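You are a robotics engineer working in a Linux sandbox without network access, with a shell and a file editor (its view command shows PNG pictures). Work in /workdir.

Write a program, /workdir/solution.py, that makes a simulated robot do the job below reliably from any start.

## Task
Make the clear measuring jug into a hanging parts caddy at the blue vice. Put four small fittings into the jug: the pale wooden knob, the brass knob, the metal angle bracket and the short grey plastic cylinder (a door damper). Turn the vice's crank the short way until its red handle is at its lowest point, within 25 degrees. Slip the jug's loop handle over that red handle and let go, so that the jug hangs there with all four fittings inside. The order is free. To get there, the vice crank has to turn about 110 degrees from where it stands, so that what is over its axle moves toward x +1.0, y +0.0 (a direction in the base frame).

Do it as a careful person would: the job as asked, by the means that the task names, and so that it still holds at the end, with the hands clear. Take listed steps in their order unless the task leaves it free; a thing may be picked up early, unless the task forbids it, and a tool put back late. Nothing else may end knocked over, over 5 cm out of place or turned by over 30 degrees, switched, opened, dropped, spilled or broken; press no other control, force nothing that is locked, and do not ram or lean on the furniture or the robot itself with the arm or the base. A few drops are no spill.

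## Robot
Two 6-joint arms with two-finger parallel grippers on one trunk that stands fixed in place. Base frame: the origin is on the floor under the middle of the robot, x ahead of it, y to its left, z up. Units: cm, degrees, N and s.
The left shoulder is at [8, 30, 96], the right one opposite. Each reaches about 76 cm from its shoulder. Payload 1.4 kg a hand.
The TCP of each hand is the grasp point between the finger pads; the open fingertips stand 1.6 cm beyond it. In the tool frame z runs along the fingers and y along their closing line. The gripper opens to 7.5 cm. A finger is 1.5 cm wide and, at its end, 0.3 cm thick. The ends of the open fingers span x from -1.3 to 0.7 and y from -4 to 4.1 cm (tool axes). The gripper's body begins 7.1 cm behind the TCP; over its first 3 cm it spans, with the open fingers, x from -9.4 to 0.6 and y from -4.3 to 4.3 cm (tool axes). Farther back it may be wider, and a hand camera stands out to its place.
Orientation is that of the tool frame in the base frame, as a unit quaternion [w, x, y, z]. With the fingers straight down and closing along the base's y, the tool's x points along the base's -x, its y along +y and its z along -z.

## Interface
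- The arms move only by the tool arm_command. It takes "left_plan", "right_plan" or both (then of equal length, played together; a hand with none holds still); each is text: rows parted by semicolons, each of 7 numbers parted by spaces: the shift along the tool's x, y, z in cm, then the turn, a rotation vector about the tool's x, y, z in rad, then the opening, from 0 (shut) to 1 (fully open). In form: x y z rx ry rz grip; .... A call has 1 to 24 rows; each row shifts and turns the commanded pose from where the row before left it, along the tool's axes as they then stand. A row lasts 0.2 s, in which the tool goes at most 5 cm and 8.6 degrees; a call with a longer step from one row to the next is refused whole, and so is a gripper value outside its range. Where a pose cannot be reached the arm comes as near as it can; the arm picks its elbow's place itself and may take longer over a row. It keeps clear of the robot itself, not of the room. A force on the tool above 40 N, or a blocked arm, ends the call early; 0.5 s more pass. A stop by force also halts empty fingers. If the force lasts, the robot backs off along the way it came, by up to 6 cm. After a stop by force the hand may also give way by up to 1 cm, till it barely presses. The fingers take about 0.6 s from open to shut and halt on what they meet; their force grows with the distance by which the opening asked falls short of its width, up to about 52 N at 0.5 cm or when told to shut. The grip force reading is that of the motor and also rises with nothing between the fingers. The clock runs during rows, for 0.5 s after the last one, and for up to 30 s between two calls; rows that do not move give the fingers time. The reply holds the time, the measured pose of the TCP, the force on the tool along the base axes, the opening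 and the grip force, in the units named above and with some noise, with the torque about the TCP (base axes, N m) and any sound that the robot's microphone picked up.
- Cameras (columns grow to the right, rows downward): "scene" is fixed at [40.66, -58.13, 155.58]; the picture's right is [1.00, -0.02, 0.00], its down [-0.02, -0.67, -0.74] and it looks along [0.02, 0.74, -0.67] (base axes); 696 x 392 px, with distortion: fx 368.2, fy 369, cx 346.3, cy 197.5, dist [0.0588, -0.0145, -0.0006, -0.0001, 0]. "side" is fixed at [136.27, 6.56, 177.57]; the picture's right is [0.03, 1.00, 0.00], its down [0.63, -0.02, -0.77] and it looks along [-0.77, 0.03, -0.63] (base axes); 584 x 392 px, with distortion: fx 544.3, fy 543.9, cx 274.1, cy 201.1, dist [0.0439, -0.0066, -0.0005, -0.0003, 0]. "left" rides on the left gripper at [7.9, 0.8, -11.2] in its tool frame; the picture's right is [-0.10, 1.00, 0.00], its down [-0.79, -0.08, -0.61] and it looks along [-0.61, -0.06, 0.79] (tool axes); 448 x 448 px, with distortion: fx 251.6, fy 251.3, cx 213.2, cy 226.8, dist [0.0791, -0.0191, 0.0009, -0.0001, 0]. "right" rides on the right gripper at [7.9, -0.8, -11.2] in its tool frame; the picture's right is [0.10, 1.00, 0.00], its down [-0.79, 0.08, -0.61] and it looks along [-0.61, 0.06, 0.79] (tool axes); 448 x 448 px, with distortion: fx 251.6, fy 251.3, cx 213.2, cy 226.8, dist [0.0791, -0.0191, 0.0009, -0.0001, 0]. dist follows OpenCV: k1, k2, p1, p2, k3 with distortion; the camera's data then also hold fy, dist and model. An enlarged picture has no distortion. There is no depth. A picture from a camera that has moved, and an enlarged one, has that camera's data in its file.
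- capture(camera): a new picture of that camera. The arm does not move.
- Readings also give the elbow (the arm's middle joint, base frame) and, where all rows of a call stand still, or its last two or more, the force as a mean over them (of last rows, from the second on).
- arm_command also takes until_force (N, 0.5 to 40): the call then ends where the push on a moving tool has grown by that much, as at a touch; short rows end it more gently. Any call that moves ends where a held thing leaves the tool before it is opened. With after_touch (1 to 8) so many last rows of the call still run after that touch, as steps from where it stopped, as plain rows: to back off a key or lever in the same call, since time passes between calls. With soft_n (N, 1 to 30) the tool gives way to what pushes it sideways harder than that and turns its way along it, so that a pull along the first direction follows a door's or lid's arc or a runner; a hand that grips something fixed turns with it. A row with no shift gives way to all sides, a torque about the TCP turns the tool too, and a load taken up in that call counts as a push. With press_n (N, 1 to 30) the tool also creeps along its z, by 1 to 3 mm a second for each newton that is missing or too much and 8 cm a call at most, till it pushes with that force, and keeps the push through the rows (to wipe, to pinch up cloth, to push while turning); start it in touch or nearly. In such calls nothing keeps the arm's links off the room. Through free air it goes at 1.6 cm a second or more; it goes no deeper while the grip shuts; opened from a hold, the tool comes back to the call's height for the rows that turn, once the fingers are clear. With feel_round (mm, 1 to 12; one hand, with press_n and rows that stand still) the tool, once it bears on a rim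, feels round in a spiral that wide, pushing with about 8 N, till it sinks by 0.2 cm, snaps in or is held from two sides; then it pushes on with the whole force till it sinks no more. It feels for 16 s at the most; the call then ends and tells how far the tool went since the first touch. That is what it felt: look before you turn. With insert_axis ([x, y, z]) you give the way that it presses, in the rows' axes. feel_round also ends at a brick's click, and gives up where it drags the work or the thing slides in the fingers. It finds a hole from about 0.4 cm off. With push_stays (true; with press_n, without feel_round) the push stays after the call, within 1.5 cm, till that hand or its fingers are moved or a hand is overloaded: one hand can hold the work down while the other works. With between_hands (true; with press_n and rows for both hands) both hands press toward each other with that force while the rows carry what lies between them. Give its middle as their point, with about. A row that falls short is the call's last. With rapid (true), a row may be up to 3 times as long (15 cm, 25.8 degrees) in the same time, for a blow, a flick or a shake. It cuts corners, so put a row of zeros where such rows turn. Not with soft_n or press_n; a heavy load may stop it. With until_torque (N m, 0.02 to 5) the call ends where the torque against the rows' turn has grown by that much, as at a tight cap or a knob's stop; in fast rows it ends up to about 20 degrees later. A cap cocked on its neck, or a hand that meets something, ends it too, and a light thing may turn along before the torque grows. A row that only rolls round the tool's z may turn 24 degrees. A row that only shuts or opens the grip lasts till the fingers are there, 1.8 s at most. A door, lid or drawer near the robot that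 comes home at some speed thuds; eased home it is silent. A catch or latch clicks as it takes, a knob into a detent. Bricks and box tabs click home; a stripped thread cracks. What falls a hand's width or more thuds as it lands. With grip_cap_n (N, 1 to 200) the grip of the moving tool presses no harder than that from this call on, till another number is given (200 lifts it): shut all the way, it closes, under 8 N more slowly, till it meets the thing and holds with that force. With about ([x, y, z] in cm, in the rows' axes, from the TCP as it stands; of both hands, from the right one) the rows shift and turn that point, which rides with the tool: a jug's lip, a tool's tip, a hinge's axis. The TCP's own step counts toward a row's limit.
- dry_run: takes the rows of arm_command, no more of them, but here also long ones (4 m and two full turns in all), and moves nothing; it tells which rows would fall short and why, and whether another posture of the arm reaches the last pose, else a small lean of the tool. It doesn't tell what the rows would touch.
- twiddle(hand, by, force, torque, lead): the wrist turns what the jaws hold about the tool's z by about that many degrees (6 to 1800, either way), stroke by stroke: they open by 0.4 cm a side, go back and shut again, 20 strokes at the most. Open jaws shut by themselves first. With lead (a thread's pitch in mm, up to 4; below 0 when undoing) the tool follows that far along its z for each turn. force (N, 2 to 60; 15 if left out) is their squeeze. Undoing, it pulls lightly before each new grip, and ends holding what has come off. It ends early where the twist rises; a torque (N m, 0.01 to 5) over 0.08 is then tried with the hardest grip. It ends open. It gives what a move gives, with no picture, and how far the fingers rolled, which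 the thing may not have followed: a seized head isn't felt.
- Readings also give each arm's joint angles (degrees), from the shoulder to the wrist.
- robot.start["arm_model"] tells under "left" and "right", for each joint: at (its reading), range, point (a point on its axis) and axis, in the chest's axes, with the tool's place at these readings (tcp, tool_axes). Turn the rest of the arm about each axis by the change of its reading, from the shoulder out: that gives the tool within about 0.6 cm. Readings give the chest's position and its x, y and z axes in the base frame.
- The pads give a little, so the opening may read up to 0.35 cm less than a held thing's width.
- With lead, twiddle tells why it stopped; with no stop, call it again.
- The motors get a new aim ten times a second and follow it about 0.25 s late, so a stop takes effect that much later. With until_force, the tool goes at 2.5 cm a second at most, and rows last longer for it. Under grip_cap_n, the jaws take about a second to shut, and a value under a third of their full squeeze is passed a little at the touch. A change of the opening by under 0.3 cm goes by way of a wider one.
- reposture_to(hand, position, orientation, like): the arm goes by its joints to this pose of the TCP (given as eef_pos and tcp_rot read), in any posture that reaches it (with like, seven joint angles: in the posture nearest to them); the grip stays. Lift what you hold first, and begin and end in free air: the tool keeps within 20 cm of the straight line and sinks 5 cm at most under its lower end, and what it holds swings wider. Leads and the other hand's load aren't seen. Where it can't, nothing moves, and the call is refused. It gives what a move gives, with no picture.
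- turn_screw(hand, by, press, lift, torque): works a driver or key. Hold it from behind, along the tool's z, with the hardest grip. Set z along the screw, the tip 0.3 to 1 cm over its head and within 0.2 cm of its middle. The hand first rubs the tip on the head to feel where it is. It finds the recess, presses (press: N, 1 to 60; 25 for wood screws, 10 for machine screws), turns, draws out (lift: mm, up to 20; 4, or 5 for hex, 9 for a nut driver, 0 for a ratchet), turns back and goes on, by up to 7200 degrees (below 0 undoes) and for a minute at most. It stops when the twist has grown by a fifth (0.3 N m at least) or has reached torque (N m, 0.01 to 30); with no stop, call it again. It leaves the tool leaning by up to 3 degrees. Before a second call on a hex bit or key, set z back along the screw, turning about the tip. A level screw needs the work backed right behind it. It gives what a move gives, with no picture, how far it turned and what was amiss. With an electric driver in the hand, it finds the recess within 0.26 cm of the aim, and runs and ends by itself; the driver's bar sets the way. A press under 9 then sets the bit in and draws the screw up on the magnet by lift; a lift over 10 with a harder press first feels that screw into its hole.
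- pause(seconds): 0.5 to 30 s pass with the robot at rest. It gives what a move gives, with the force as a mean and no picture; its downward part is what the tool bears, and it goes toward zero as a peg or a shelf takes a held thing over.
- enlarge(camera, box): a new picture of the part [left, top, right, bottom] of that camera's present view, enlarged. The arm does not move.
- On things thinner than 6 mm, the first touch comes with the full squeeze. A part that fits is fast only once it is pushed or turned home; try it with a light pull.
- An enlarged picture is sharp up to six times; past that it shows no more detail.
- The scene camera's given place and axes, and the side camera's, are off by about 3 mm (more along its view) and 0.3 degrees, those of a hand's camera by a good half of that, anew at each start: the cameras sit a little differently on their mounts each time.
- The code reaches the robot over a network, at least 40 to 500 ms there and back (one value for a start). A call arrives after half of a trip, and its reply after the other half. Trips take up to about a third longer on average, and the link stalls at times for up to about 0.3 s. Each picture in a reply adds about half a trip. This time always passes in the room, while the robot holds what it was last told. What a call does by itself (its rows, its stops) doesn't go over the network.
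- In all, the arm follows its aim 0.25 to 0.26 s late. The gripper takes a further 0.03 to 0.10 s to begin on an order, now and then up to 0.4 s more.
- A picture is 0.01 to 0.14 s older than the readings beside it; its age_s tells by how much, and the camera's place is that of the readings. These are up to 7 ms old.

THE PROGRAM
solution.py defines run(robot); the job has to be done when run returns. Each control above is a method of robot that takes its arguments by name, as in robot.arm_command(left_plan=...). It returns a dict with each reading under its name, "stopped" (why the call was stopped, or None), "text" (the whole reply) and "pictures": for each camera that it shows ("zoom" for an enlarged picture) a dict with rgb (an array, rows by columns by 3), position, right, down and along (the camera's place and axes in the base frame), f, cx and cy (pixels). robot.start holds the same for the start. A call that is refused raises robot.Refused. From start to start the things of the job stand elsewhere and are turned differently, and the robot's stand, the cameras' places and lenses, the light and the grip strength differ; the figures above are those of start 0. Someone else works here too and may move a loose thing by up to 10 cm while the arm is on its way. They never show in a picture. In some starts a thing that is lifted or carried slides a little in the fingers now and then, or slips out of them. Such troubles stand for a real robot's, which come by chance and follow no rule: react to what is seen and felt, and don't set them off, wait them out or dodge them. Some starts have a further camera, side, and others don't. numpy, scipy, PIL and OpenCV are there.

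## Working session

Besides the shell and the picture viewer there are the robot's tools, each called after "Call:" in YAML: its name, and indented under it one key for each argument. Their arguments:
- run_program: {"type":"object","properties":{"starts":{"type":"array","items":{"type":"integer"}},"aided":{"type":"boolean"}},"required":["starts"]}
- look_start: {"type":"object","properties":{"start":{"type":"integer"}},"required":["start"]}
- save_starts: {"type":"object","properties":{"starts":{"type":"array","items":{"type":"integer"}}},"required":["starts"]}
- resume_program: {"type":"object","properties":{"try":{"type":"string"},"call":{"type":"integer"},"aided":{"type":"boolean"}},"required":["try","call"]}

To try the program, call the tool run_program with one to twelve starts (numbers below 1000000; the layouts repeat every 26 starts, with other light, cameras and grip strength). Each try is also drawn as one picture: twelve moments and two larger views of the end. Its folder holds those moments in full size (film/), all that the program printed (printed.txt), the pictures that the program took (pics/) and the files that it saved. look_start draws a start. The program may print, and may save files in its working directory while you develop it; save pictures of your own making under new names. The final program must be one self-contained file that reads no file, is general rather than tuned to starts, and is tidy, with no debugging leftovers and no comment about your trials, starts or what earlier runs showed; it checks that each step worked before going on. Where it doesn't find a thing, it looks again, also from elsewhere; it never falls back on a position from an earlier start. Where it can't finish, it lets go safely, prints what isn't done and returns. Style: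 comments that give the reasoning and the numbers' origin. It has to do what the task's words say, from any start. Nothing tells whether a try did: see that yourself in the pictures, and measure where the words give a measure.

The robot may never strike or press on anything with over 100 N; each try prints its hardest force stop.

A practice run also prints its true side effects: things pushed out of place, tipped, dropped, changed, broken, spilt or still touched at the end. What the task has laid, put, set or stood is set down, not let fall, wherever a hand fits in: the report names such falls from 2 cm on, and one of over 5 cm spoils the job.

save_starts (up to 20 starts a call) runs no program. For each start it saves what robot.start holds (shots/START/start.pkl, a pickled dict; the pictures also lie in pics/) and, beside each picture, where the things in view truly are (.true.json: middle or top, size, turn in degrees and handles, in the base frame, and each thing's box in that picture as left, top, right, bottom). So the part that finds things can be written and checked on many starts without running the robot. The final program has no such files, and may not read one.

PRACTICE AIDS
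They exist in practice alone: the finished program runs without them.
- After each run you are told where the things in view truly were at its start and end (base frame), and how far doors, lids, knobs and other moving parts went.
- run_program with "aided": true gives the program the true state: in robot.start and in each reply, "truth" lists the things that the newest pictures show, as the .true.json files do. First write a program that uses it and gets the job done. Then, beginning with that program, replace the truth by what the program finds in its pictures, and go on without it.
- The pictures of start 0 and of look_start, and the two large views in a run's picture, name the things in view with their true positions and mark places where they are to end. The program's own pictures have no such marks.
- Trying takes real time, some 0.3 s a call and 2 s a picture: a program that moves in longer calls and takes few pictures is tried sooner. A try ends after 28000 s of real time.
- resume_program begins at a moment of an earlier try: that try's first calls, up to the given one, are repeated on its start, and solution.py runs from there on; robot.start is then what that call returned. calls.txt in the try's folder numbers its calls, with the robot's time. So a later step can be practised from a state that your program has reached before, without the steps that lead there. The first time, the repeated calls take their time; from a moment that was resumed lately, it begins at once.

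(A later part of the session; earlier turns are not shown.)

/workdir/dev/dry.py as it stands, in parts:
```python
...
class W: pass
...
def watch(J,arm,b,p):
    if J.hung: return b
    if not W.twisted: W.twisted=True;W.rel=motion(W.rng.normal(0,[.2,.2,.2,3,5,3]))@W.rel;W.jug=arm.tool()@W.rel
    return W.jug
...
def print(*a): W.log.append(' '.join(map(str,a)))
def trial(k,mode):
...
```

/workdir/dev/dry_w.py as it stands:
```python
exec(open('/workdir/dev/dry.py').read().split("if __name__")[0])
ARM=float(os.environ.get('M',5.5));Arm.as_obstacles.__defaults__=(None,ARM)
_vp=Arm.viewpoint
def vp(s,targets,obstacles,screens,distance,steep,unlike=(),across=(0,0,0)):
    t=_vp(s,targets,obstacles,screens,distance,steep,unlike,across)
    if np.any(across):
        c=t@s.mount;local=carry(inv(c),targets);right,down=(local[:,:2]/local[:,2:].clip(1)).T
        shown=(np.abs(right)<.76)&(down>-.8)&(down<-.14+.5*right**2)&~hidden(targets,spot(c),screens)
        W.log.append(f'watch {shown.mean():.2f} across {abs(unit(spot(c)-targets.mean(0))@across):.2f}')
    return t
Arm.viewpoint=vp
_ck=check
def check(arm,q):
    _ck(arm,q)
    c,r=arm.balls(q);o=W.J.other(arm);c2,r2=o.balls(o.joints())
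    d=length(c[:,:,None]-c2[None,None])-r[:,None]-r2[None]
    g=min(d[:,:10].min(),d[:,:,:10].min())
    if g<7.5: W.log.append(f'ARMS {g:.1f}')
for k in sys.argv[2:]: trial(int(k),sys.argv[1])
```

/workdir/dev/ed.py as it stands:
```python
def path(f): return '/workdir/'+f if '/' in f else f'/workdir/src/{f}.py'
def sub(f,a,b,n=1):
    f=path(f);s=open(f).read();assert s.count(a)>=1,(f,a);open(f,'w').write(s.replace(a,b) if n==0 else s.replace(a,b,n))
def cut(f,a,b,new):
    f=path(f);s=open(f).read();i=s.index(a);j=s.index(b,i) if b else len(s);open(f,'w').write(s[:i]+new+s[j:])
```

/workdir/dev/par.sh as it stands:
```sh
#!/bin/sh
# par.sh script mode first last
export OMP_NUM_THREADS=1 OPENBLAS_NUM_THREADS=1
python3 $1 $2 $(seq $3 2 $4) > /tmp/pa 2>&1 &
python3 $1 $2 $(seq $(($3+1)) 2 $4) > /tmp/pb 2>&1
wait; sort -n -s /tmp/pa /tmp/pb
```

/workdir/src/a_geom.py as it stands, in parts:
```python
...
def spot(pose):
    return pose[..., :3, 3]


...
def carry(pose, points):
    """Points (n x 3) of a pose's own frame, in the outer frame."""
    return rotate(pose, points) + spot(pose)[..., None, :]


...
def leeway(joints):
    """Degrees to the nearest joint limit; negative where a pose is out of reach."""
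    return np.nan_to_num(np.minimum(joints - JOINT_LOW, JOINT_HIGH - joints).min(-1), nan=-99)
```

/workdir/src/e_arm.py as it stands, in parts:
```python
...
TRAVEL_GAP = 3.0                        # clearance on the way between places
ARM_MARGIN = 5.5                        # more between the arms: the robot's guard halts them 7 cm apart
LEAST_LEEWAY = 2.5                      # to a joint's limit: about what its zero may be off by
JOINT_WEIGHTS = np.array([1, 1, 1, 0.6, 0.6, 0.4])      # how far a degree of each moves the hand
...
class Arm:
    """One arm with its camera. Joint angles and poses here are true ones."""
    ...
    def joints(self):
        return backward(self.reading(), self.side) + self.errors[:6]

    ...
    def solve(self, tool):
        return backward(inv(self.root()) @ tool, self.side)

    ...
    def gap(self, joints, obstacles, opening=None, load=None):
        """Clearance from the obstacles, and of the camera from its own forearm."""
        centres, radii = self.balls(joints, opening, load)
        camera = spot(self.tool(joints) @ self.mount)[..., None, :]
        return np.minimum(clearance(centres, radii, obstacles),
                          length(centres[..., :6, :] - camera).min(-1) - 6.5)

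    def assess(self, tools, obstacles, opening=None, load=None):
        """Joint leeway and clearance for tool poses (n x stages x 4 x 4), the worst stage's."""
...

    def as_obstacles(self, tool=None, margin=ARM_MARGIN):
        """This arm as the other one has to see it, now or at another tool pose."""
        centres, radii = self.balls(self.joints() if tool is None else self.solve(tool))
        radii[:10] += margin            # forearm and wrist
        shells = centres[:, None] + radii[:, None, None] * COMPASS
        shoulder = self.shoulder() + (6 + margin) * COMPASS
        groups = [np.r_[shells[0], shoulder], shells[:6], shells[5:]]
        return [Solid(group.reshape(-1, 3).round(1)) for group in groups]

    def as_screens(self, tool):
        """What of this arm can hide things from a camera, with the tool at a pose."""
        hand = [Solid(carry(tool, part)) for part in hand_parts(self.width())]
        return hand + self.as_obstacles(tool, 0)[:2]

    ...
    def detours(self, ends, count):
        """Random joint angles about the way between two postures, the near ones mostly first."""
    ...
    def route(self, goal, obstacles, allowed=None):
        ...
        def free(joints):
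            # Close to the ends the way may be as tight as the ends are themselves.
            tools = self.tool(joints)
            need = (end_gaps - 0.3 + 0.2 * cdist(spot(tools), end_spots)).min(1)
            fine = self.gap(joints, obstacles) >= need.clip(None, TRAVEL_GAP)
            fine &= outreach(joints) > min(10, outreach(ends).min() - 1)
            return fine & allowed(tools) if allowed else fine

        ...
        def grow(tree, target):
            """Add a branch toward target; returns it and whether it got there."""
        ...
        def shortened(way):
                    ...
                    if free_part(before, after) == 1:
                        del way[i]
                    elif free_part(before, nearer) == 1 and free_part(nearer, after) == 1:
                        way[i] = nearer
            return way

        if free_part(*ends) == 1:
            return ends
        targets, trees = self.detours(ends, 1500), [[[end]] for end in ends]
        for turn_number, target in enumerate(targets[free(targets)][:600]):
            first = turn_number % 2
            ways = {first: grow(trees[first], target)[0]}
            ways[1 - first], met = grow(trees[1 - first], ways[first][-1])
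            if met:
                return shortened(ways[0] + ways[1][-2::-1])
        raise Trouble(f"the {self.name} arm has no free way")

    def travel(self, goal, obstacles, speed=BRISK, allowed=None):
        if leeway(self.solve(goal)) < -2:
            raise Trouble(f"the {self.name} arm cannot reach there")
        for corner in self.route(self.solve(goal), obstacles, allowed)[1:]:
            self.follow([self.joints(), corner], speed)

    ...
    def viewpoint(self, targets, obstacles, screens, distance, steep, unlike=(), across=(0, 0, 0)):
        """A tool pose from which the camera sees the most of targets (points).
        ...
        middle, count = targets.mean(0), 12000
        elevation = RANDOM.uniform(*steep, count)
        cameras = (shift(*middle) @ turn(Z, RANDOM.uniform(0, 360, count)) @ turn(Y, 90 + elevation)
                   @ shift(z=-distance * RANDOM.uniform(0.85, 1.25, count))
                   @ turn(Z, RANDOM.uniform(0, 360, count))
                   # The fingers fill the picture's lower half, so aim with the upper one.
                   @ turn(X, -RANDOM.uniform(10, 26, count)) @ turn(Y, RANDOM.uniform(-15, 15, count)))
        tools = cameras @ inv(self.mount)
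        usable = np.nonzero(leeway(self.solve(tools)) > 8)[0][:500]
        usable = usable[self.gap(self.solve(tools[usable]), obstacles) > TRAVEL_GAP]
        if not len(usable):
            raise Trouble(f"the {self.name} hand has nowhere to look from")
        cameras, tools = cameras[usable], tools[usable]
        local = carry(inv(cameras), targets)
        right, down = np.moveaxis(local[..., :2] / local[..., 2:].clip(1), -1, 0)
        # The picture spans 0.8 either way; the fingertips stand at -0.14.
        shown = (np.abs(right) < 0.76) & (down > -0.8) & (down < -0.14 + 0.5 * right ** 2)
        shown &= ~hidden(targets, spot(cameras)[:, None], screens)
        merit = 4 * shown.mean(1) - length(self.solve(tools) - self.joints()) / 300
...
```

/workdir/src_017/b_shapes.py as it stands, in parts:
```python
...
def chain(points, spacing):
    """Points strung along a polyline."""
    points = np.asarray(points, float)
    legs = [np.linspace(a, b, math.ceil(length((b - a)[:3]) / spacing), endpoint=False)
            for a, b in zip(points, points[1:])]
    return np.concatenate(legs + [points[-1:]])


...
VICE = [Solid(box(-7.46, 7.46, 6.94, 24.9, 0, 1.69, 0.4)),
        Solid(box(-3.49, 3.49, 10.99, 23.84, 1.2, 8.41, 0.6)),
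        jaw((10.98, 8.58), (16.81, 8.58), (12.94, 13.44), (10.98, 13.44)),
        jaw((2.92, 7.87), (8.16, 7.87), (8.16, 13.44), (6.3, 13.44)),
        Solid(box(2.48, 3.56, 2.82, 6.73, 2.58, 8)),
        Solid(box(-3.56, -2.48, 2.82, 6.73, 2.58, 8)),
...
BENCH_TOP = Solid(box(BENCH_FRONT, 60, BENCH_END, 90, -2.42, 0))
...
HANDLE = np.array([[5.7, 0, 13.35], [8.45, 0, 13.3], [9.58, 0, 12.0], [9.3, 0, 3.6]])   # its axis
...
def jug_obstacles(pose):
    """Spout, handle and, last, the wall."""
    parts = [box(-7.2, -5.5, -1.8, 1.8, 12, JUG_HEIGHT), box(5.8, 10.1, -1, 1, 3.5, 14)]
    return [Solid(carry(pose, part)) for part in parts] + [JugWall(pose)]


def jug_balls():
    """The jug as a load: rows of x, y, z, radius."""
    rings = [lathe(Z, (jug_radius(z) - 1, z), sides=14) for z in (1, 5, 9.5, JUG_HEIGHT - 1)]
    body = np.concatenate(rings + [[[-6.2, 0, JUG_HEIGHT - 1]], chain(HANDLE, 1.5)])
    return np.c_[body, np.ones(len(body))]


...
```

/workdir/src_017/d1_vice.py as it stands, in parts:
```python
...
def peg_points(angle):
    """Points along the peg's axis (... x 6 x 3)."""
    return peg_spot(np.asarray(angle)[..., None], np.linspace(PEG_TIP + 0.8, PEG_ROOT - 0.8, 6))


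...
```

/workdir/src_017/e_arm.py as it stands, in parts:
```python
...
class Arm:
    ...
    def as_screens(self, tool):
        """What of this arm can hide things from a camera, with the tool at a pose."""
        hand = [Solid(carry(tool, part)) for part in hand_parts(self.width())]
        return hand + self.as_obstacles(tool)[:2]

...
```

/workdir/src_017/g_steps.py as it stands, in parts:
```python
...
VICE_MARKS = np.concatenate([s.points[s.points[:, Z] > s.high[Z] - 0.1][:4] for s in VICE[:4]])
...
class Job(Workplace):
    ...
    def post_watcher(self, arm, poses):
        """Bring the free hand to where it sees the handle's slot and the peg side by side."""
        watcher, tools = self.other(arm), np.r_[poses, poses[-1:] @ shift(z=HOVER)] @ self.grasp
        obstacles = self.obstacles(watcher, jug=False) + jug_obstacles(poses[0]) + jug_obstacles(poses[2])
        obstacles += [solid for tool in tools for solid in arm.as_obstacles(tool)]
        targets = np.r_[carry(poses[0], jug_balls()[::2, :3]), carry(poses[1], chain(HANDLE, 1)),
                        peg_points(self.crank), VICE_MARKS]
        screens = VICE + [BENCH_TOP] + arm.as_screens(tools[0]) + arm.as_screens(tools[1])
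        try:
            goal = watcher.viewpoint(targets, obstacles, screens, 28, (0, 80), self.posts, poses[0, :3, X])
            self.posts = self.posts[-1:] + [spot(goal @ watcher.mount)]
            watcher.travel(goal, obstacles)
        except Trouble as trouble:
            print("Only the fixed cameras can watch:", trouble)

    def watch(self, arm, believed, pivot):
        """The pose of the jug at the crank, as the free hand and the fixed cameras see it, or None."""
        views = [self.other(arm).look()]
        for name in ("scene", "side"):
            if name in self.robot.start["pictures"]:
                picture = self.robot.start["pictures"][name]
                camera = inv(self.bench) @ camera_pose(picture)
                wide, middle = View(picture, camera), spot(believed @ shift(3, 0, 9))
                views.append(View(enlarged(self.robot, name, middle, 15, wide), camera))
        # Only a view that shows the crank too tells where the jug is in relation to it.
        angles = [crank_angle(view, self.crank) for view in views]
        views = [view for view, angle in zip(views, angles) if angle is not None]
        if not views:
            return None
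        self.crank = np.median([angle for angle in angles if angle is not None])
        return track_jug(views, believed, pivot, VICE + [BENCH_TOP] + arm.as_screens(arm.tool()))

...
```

```bash
cd /workdir && cat > /tmp/e.py <<'E'
exec(open('/workdir/dev/ed.py').read())
sub('e_arm','''        usable = np.nonzero(leeway(self.solve(tools)) > 8)[0][:500]
        usable = usable[self.gap(self.solve(tools[usable]), obstacles) > TRAVEL_GAP]
''','''        free, gap = self.assess(tools[:, None], obstacles)
        usable = np.nonzero((free > 8) & (gap > TRAVEL_GAP))[0][:400]
''')
E
python3 /tmp/e.py; M=5.5 dev/par.sh dev/dry_w.py h 0 77 > /tmp/w55; sed 's/JUGGAP[^|]*|//g' /tmp/w55
```

```text
0 OK  31 17s l-88/40>[-9. 49.] | l-137/30 | watch 0.82 across 0.18 | hung tilt 50
1 OK  19 12s l-130/50 | watch 0.87 across 0.02 | hung tilt 50
2 OK  20 9s l-103/40 | watch 0.80 across 0.15 | hung tilt 50
3 OK  32 16s l-40/50>[-8. 46.] | l-137/30 | ARMS 6.3 | ARMS 6.3 | watch 0.83 across 0.18 | hung tilt 50
4 OK  19 10s l-73/40 | Only the fixed cameras can watch: the right hand has nowhere to look from | hung tilt 30
5 OK  22 8s l-100/50 | watch 0.79 across 0.04 | hung tilt 45
6 OK  37 12s l50/50>[-11.  36.] | l-62/30 | watch 0.58 across 0.29 | hung tilt 45
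7 OK  32 20s l-152/40>[-11.  37.] | l-103/40 | watch 0.83 across 0.20 | hung tilt 50
8 OK  36 11s  l130/50>[-11.  34.] | r-55/50 | watch 0.68 across 0.19 | hung tilt 30
9 OK  21 13s l-88/40 | watch 0.83 across 0.30 | hung tilt 40
10 OK  34 13s l-58/40>[-11.  31.] | l-103/40 | watch 0.80 across 0.18 | hung tilt 50
11 OK  33 12s  l125/50>[-10.  41.] | l-133/40 | watch 0.85 across 0.15 | hung tilt 40
12 OK  30 9s l-73/40>[-11.  34.] | l-118/40 | watch 0.89 across 0.21 | hung tilt 50
13 OK  45 23s l85/50>[-10.  31.] | l-62/30 | Trouble: the left arm has no free way | l-92/30 | watch 0.70 across 0.16 | hung tilt 35
14 OK  20 7s l-103/40 | watch 0.76 across 0.12 | hung tilt 50
15 OK  21 13s l-133/40 | watch 0.85 across 0.09 | hung tilt 35
16 OK  33 15s l-65/70>[-11.  31.] | l-55/50 | watch 0.82 across 0.26 | hung tilt 35
17 OK  20 6s l-100/50 | watch 0.77 across 0.03 | hung tilt 40 | ARMS 7.0 | ARMS 7.0
18 OK  32 17s l133/30>[-10.  38.] | l-137/30 | watch 0.86 across 0.26 | hung tilt 50
19 OK  20 8s l-100/50 | watch 0.79 across 0.16 | hung tilt 50
20 OK  21 10s l-118/40 | watch 0.82 across 0.03 | hung tilt 50
21 OK  32 16s l-50/50>[-10.  33.] | l-130/50 | watch 0.79 across 0.00 | hung tilt 40
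22 OK  33 13s l-43/40>[-11.  31.] | l-103/40 | watch 0.86 across 0.20 | hung tilt 50
23 OK  30 8s l137/40>[-11.  39.] | l-118/40 | watch 0.82 across 0.11 | hung tilt 50
24 OK  21 6s l-130/50 | watch 0.82 across 0.01 | hung tilt 45
25 OK  20 5s l-100/50 | watch 0.82 across 0.11 | hung tilt 45
26 OK  20 8s l-88/40 | watch 0.82 across 0.31 | hung tilt 50
27 OK  20 7s l-130/50 | watch 0.80 across 0.01 | hung tilt 45
28 OK  20 6s l-103/40 | watch 0.80 across 0.16 | hung tilt 50
29 OK  31 17s l-40/50>[-10.  43.] | l-137/30 | watch 0.86 across 0.16 | hung tilt 50
30 OK  20 11s l-73/40 | watch 0.72 across 0.22 | hung tilt 30
31 OK  20 4s l-100/50 | watch 0.76 across 0.09 | hung tilt 45
32 OK  35 12s l50/50>[-9. 34.] | l-62/30 | watch 0.77 across 0.37 | hung tilt 50
33 OK  32 12s l-152/40>[-11.  35.] | l-103/40 | watch 0.80 across 0.10 | hung tilt 50
34 OK  37 7s l-73/40>[-11.  33.] | r-55/50 | watch 0.77 across 0.35 | hung tilt 40
35 OK  42 23s l-88/40 | Trouble: the left arm has no free way | l-77/30>[-8. 33.] | l-133/40 | watch 0.89 across 0.16 | hung tilt 50
36 OK  35 10s l-58/40>[-11.  31.] | l-103/40 | watch 0.76 across 0.14 | hung tilt 50
37 OK  35 21s l125/50>[-11.  34.] | l-133/40 | ARMS 7.4 | watch 0.79 across 0.19 | hung tilt 35
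38 OK  24 10s l-73/40 | watch 0.77 across 0.08 | hung tilt 50
39 OK  33 12s l85/50>[-10.  31.] | l-62/30 | watch 0.75 across 0.38 | hung tilt 45
40 OK  20 9s l-103/40 | watch 0.85 across 0.21 | hung tilt 50
41 OK  41 17s l-133/40 | watch 0.87 across 0.10 | Trouble: the jug cannot be hung as it sits in the fingers | l70/50 | watch 0.68 across 0.19 | hung tilt 20
42 OK  34 14s l-65/70>[-11.  31.] | l-55/50 | watch 0.76 across 0.12 | hung tilt 40
43 OK  21 6s l-100/50 | watch 0.82 across 0.04 | hung tilt 40
44 OK  32 14s l133/30>[-10.  33.] | l-137/30 | watch 0.86 across 0.22 | hung tilt 50
45 OK  20 6s l-100/50 | watch 0.73 across 0.12 | hung tilt 40
46 OK  20 8s l-118/40 | watch 0.82 across 0.07 | hung tilt 50
47 OK  65 28s l50/50>[-10.  31.] | l-73/40 | watch 0.73 across 0.26 | Trouble: the jug cannot be hung as it sits in the fingers | ARMS 6.1 | ARMS 6.1 | l-58/40>[-11.  32.] | l-103/40 | watch 0.75 across 0.14 | hung tilt 45
48 OK  32 9s l-43/40>[-11.  32.] | l-118/40 | watch 0.80 across 0.20 | hung tilt 50
49 OK  31 12s l122/40>[-11.  33.] | l-133/40 | watch 0.76 across 0.04 | hung tilt 50
50 OK  21 6s l-130/50 | watch 0.85 across 0.12 | hung tilt 45
51 OK  22 7s l-100/50 | watch 0.85 across 0.18 | hung tilt 40
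52 OK  19 7s l-88/40 | ARMS 7.2 | ARMS 7.2 | watch 0.77 across 0.30 | hung tilt 50
53 OK  20 10s l-130/50 | watch 0.89 across 0.03 | hung tilt 50
54 OK  22 10s l-103/40 | watch 0.82 across 0.04 | hung tilt 50
55 OK  36 16s l-40/50>[-10.  33.] | l-137/30 | watch 0.85 across 0.16 | hung tilt 50
56 OK  23 7s l-73/40 | Only the fixed cameras can watch: the right hand has nowhere to look from | watch 0.79 across 0.32 | hung tilt 40
57 OK  20 8s l-100/50 | watch 0.79 across 0.12 | hung tilt 45
58 OK  33 16s l50/50>[-10.  34.] | l-62/30 | watch 0.76 across 0.30 | hung tilt 45
59 OK  33 16s l-152/40>[-10.  37.] | l-103/40 | watch 0.79 across 0.19 | hung tilt 50
60 OK  33 11s l-73/40>[-10.  33.] | r-55/50 | watch 0.73 across 0.36 | hung tilt 30
61 OK  21 7s l-88/40 | watch 0.75 across 0.17 | hung tilt 45
62 OK  31 15s l-58/40>[-11.  32.] | l-103/40 | watch 0.79 across 0.15 | hung tilt 50
63 OK  30 13s  l125/50>[-11.  44.] | l-130/50 | watch 0.69 across 0.25 | hung tilt 30
64 OK  30 17s l-73/40>[-11.  33.] | l-118/40 | watch 0.83 across 0.12 | hung tilt 50
65 OK  33 13s l85/50>[-10.  32.] | l-62/30 | watch 0.69 across 0.40 | hung tilt 40
66 OK  21 6s l-103/40 | watch 0.83 across 0.17 | hung tilt 50
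67 OK  20 11s l-133/40 | watch 0.85 across 0.11 | hung tilt 40
68 OK  33 16s l-65/70>[-11.  31.] | l-55/50 | watch 0.75 across 0.08 | hung tilt 25
69 OK  20 7s l-100/50 | watch 0.75 across 0.12 | hung tilt 40
70 OK  32 12s l133/30>[-10.  41.] | l-137/30 | watch 0.82 across 0.18 | hung tilt 50
71 OK  19 10s l-100/50 | watch 0.79 across 0.09 | hung tilt 45
72 OK  18 6s l-118/40 | watch 0.85 across 0.16 | hung tilt 50
73 OK  34 13s l-50/50>[-11.  32.] | l-133/40 | watch 0.85 across 0.11 | hung tilt 50
74 OK  34 12s l-43/40>[-11.  32.] | l-103/40 | watch 0.75 across 0.07 | hung tilt 50
75 OK  32 10s l137/40>[-10.  35.] | l-118/40 | watch 0.80 across 0.01 | hung tilt 50
76 OK  20 10s  l-130/50 | watch 0.85 across 0.05 | hung tilt 50
77 OK  22 7s l-100/50 | watch 0.80 across 0.06 | hung tilt 45
```

```bash
cd /workdir && cat > /tmp/e.py <<'E'
exec(open('/workdir/dev/ed.py').read())
sub('e_arm','def as_obstacles(self, tool=None, margin=ARM_MARGIN):','def as_obstacles(self, tool=None, margin=0.0):')
sub('e_arm','self.as_obstacles(tool, 0)[:2]','self.as_obstacles(tool)[:2]')
sub('e_arm','''ARM_MARGIN = 5.5                        # more between the arms: the robot's guard halts them 7 cm apart
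''','')
cut('g_steps','''        obstacles = self.obstacles(watcher, jug=False) + jug_obstacles(poses[0])''','''    def watch(self''','''        others = self.obstacles(watcher, jug=False) + jug_obstacles(poses[0]) + jug_obstacles(poses[2])
        targets = np.r_[carry(poses[0], jug_balls()[::2, :3]), carry(poses[1], chain(HANDLE, 1)),
                        peg_points(self.crank), VICE_MARKS]
        screens = VICE + [BENCH_TOP] + arm.as_screens(tools[0]) + arm.as_screens(tools[1])
        # The robot's own guard may halt an arm 7 cm short of the other, so leave more room if there is.
        for margin in (5.5, 3, 0):
            obstacles = others + [solid for tool in tools for solid in arm.as_obstacles(tool, margin)]
            try:
                goal = watcher.viewpoint(targets, obstacles, screens, 28, (0, 80), self.posts, poses[0, :3, X])
                watcher.travel(goal, obstacles)
            except Trouble:
                continue
            self.posts = self.posts[-1:] + [spot(goal @ watcher.mount)]
            return
        print("The free hand finds no place to watch from; the fixed cameras have to do.")

''')
sub('dev/dry_w.py',"ARM=float(os.environ.get('M',5.5));Arm.as_obstacles.__defaults__=(None,ARM)\n","")
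E
python3 /tmp/e.py; dev/par.sh dev/dry_w.py h 0 77 > /tmp/w55; sed 's/JUGGAP[^|]*|//g' /tmp/w55 | grep -E 'ARMS|Trou|FAIL|free hand|Trace'; awk 'length>110' src/[a-y]*.py
```

```text
3 OK  32 14s l-40/50>[-8. 46.] | l-137/30 | ARMS 6.3 | ARMS 6.3 | watch 0.83 across 0.18 | hung tilt 50
4 OK  21 9s l-73/40 | watch 0.82 across 0.30 | ARMS 7.5 | ARMS 7.5 | hung tilt 30
7 OK  30 11s l-152/40>[-11.  48.] | l-103/40 | ARMS 6.7 | watch 0.83 across 0.24 | hung tilt 50
9 OK  21 12s l-88/40 | ARMS 6.8 | watch 0.79 across 0.08 | hung tilt 40
22 OK  32 11s l-43/40>[-11.  32.] | l-103/40 | watch 0.82 across 0.18 | ARMS 7.4 | hung tilt 50
30 OK  41 16s l-73/40 | Trouble: the left arm has no free way | l-103/40>[-10.  31.] | l-95/20 | watch 0.77 across 0.07 | hung tilt 40
39 OK  45 16s l70/50>[-11.  31.] | l-62/30 | Trouble: the left arm has no free way | l-92/30 | watch 0.85 across 0.20 | hung tilt 35
41 OK  38 22s l-133/40 | watch 0.77 across 0.21 | Trouble: the jug cannot be hung as it sits in the fingers | ARMS 7.3 | l70/50 | watch 0.72 across 0.16 | ARMS 6.0 | hung tilt 20
43 OK  20 8s l-100/50 | watch 0.76 across 0.02 | hung tilt 40 | ARMS 7.5 | ARMS 7.5
47 OK  63 29s l50/50>[-11.  31.] | l-73/40 | watch 0.68 across 0.21 | Trouble: the jug cannot be hung as it sits in the fingers | l-58/40>[-11.  32.] | l-103/40 | watch 0.80 across 0.22 | hung tilt 45
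66 OK  21 11s l-103/40 | watch 0.75 across 0.09 | hung tilt 50 | ARMS 7.3 | ARMS 7.3
71 OK  20 7s l-100/50 | ARMS 7.4 | ARMS 7.4 | watch 0.77 across 0.08 | hung tilt 45
                goal = watcher.viewpoint(targets, obstacles, screens, 28, (0, 80), self.posts, poses[0, :3, X])
```

```bash
cd /workdir && cat > /tmp/dw.py <<'E'
exec(open('/workdir/dev/dry.py').read().split("if __name__")[0])
_r=Arm.route
def route(s,goal,obstacles,allowed=None):
    if not s.mass: return _r(s,goal,obstacles,allowed)
    res=[]
    for i in range(8):
        t=time.time()
        try: w=_r(s,goal,obstacles,allowed);res.append(f'{len(w)}:{time.time()-t:.1f}')
        except Trouble: res.append(f'X:{time.time()-t:.1f}')
        if i==0 and res[0][0]=='2': break
    if len(res)>1: W.log.append(' '.join(res)+f' gaps {s.gap(np.array([s.joints(),goal]),obstacles)} q {s.joints().round()} {goal.round()}')
    return _r(s,goal,obstacles,allowed)
Arm.route=route
for k in sys.argv[2:]: trial(int(k),sys.argv[1])
E
export OMP_NUM_THREADS=1 OPENBLAS_NUM_THREADS=1; (python3 /tmp/dw.py h 4 30 56 13 39 > /tmp/a &  python3 /tmp/dw.py h 65 9 35 6 32 > /tmp/b; wait); cat /tmp/a /tmp/b | tr '|' '\n'
```

```text
4 OK  23 40s l-73/40 
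 6:3.5 6:5.2 5:4.1 5:1.5 X:5.9 7:5.4 6:3.8 6:3.3 gaps [2.5  2.61] q [-41.  37.  54.  48.  90.  -5.] [ 46.  38. 128. -50. 154.  31.] 
 hung tilt 30
30 OK  19 44s l-73/40 
 6:6.8 6:5.3 6:3.5 5:2.1 X:5.7 5:6.3 5:5.2 5:3.5 gaps [2.5  2.61] q [-41.  37.  54.  48.  90.  -5.] [ 46.  38. 129. -50. 155.  32.] 
 hung tilt 30
56 OK  24 55s l-73/40 
 4:2.4 5:4.4 X:5.2 5:4.6 6:8.0 6:7.2 X:7.6 5:6.1 gaps [2.5  2.62] q [-41.  37.  54.  48.  90.  -5.] [ 46.  38. 128. -50. 154.  31.] 
 3:0.2 3:0.4 3:0.3 3:0.3 3:0.3 3:0.3 3:0.2 3:0.3 gaps [2.32 2.3 ] q [ 46.  38. 128. -50. 154.  31.] [ 41.  30. 140. -56. 132.  25.] 
 hung tilt 40
13 OK  34 40s l85/50>[-9. 31.] 
 3:0.3 5:0.4 4:0.5 3:0.3 3:0.2 5:0.4 4:0.4 3:0.2 gaps [2.5  2.38] q [-54.  36.  59.  48. 126.  42.] [-65.  38.  56.  50.  53. -35.] 
 l-62/30 
 5:3.0 6:2.7 6:2.3 5:2.6 7:4.4 X:4.9 6:5.8 7:4.7 gaps [2.38 2.57] q [-44.  34.  55.  61.  94.  -0.] [ 36.  21. 149. -45. 147.  50.] 
 hung tilt 40
39 OK  30 48s l85/50>[-11.  31.] 
 3:0.6 4:0.3 3:0.2 3:0.2 3:0.2 3:0.2 3:0.3 4:0.3 gaps [2.5 2.5] q [-54.  36.  59.  48. 126.  42.] [-67.  37.  58.  51.  52. -37.] 
 l-62/30 
 6:4.6 5:7.2 6:6.0 5:2.2 5:4.1 5:4.2 7:3.6 X:5.7 gaps [2.5  2.58] q [-45.  31.  60.  59.  93.  -2.] [ 35.  22. 149. -45. 146.  50.] 
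 hung tilt 45
65 OK  33 43s l85/50>[-11.  31.] 
 3:0.3 4:0.3 5:0.3 3:0.4 3:0.2 3:0.2 3:0.2 3:0.4 gaps [2.5  2.43] q [-54.  36.  59.  48. 126.  42.] [-66.  38.  54.  55.  50. -41.] 
 l-62/30 
 6:3.8 7:4.0 9:5.6 6:2.7 X:5.4 6:4.7 5:3.1 10:3.7 gaps [2.43 2.57] q [-45.  29.  63.  58.  91.  -5.] [ 36.  21. 150. -45. 147.  50.] 
 hung tilt 40
9 OK  20 36s l-88/40 
 5:4.1 7:2.2 X:3.5 6:5.6 5:3.6 5:2.7 7:3.3 7:2.6 gaps [2.5  2.08] q [-22.  17.  80.  72.  51. -79.] [ 64.  89.  32. -22. 148.   5.] 
 hung tilt 40
35 OK  22 40s l-88/40 
 5:1.5 5:4.0 6:1.6 5:4.9 10:4.9 6:5.4 4:5.4 5:2.9 gaps [2.5  2.06] q [-22.  17.  80.  72.  51. -79.] [ 65.  87.  37. -24. 149.   6.] 
 hung tilt 45
6 OK  44 55s l50/50>[-11.  31.] 
 3:0.5 3:0.5 3:0.4 3:0.4 3:0.4 3:0.4 3:0.4 3:0.3 gaps [2.5  2.24] q [-39.  41.  51.  45.  60. -33.] [-28.   9.  99.  24. 106.  10.] 
 l-125/50>[-9. 34.] 
 3:0.8 4:0.7 3:0.7 3:0.3 3:0.4 4:0.5 3:0.7 3:0.5 gaps [2.24 2.5 ] q [-44.   2. 107.  22. 101.  14.] [-32.  22.  77.  64. 138.  73.] 
 l-62/30 
 7:4.7 5:3.9 5:7.7 6:3.9 7:4.2 7:2.6 7:3.3 7:3.1 gaps [2.5  2.32] q [-40.  22.  72.  63.  70. -46.] [ 42.  35. 133. -52. 147.  44.] 
 hung tilt 45
32 OK  32 41s l50/50>[-10.  34.] 
 4:0.4 4:0.3 3:0.5 4:0.6 4:0.6 4:0.4 4:0.6 3:0.5 gaps [2.5 2.5] q [-39.  41.  51.  45.  60. -33.] [-29.  40.  51.  60. 133.  46.] 
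 l-62/30 
 7:4.0 6:3.5 5:5.1 5:3.7 5:4.8 8:2.3 6:2.5 5:2.5 gaps [2.5  2.31] q [-43.  23.  70.  68.  66. -58.] [ 43.  35. 135. -51. 148.  45.] 
 hung tilt 50
```

```bash
cd /workdir && cat > /tmp/e.py <<'E'
exec(open('/workdir/dev/ed.py').read())
sub('e_arm','''        targets, trees = self.detours(ends, 1500), [[[end]] for end in ends]
        for turn_number, target in enumerate(targets[free(targets)][:600]):
            first = turn_number % 2
            ways = {first: grow(trees[first], target)[0]}
            ways[1 - first], met = grow(trees[1 - first], ways[first][-1])
            if met:
                return shortened(ways[0] + ways[1][-2::-1])
''','''        trees = [[[end]] for end in ends]
        for _ in range(3):
            targets = self.detours(ends, 1500)
            for turn_number, target in enumerate(targets[free(targets)][:600]):
                first = turn_number % 2
                ways = {first: grow(trees[first], target)[0]}
                ways[1 - first], met = grow(trees[1 - first], ways[first][-1])
                if met:
                    return shortened(ways[0] + ways[1][-2::-1])
''')
sub('g_steps','''        # The robot's own guard may halt''','''        across = poses[0, :3, X]
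        # The robot's own guard may halt''')
sub('g_steps','self.posts, poses[0, :3, X])','self.posts, across)')
E
python3 /tmp/e.py; export OMP_NUM_THREADS=1 OPENBLAS_NUM_THREADS=1; (python3 /tmp/dw.py h 4 30 56 13 39 > /tmp/a &  python3 /tmp/dw.py h 65 9 35 6 32 > /tmp/b; wait); cat /tmp/a /tmp/b | tr '|' '\n' | grep -v ':0\.[0-9] .*:0\.[0-9] '; cat mk.sh
```

```text
4 OK  20 39s l-73/40 
 6:3.7 6:5.7 5:3.9 5:1.1 5:8.3 6:3.3 6:3.4 7:4.1 gaps [2.5  2.61] q [-41.  37.  54.  48.  90.  -5.] [ 46.  38. 128. -50. 154.  31.] 
 hung tilt 30
30 OK  20 36s l-73/40 
 5:3.0 7:7.5 5:3.6 6:4.3 8:4.7 5:3.8 5:1.8 5:1.9 gaps [2.5  2.61] q [-41.  37.  54.  48.  90.  -5.] [ 46.  38. 129. -50. 155.  32.] 
 hung tilt 30
56 OK  24 40s l-73/40 
 7:3.0 5:2.9 5:3.4 5:5.0 7:5.7 7:3.9 5:4.2 5:2.8 gaps [2.5  2.62] q [-41.  37.  54.  48.  90.  -5.] [ 46.  38. 128. -50. 154.  31.] 
 hung tilt 40
13 OK  36 45s l85/50>[-10.  31.] 
 l-62/30 
 6:4.7 6:2.3 5:4.1 6:4.1 7:3.1 7:3.9 6:5.1 6:5.9 gaps [2.49 2.57] q [-44.  35.  53.  63.  98.   8.] [ 36.  21. 149. -45. 147.  50.] 
 hung tilt 40
39 OK  32 39s l85/50>[-10.  31.] 
 l-62/30 
 5:5.6 5:4.5 6:2.1 6:3.5 6:2.7 7:4.1 8:3.6 7:2.4 gaps [2.48 2.58] q [-44.  34.  55.  62.  99.   8.] [ 35.  22. 149. -45. 146.  50.] 
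 hung tilt 45
65 OK  32 46s l85/50>[-11.  31.] 
 l-62/30 
 6:4.0 7:4.0 9:4.5 6:2.9 7:9.6 5:3.1 10:3.7 7:3.1 gaps [2.43 2.57] q [-45.  29.  63.  58.  91.  -5.] [ 36.  21. 150. -45. 147.  50.] 
 hung tilt 40
9 OK  20 30s l-88/40 
 5:2.6 6:3.1 7:3.1 5:3.0 6:2.6 5:2.1 7:3.4 5:2.5 gaps [2.5  2.08] q [-22.  17.  80.  72.  51. -79.] [ 64.  89.  32. -22. 148.   5.] 
 hung tilt 40
35 OK  22 30s l-88/40 
 6:4.1 7:3.5 5:3.4 4:1.3 5:1.6 6:1.9 5:2.7 5:3.7 gaps [2.5  2.06] q [-22.  17.  80.  72.  51. -79.] [ 65.  87.  37. -24. 149.   6.] 
 hung tilt 45
6 OK  43 48s l50/50>[-11.  31.] 
 l-125/50>[-9. 34.] 
 l-62/30 
 8:3.9 5:5.3 6:3.8 6:4.6 5:4.8 7:3.1 6:1.7 6:3.1 gaps [2.5  2.32] q [-40.  22.  72.  63.  70. -46.] [ 42.  35. 133. -52. 147.  44.] 
 hung tilt 45
32 OK  34 38s l50/50>[-10.  34.] 
 l-62/30 
 6:5.3 5:2.0 6:2.1 6:3.7 6:1.9 8:5.0 7:2.5 7:4.0 gaps [2.5  2.31] q [-43.  23.  70.  68.  66. -58.] [ 43.  35. 135. -51. 148.  45.] 
 hung tilt 50
#!/bin/sh
cd /workdir && cat src/[a-y]*.py src/z_log.py "$@" > solution.py && python3 -m py_compile solution.py
```

```bash
cd /workdir && ./mk.sh && wc -l solution.py && cat dev/brief.py
```

```text
2133 solution.py
import sys,glob,re
for d in sorted(glob.glob(f'/workdir/runs/{sys.argv[1]}_start*'),key=lambda d:int(d.split('start')[1])):
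    L=open(d+'/trace.txt').read().split('\n')
    def g(p): return [m for l in L for m in re.findall(p,l)]
    f=lambda p:[float(x) for x in g(p)]
    looks=g(r'look (\w) q (\S+) (\w+)')
    print(d.split('start')[1],'look bad',sum(c=='False' for _,_,c in looks),'/',len(looks),'close',g(r'close fit (\S+)'),'reloc min',min(f(r'relocate_jug (\S+)')),'w',g(r'took \w+ (\S+)'))
    print('    plan',g(r'plan (\w)\w+ (\S+) (\S+) (\S)'),'track',g(r'track_jug (\d) (\S+)'),'slip',g(r'slip_on (\w)\w+ tilt (\d+)\S* (\S+)'),'low',g(r'lowered (\w)\w+ (\S+)'),[l for l in L if 'Trouble' in l or 'Only' in l or 'Not done' in l])
```

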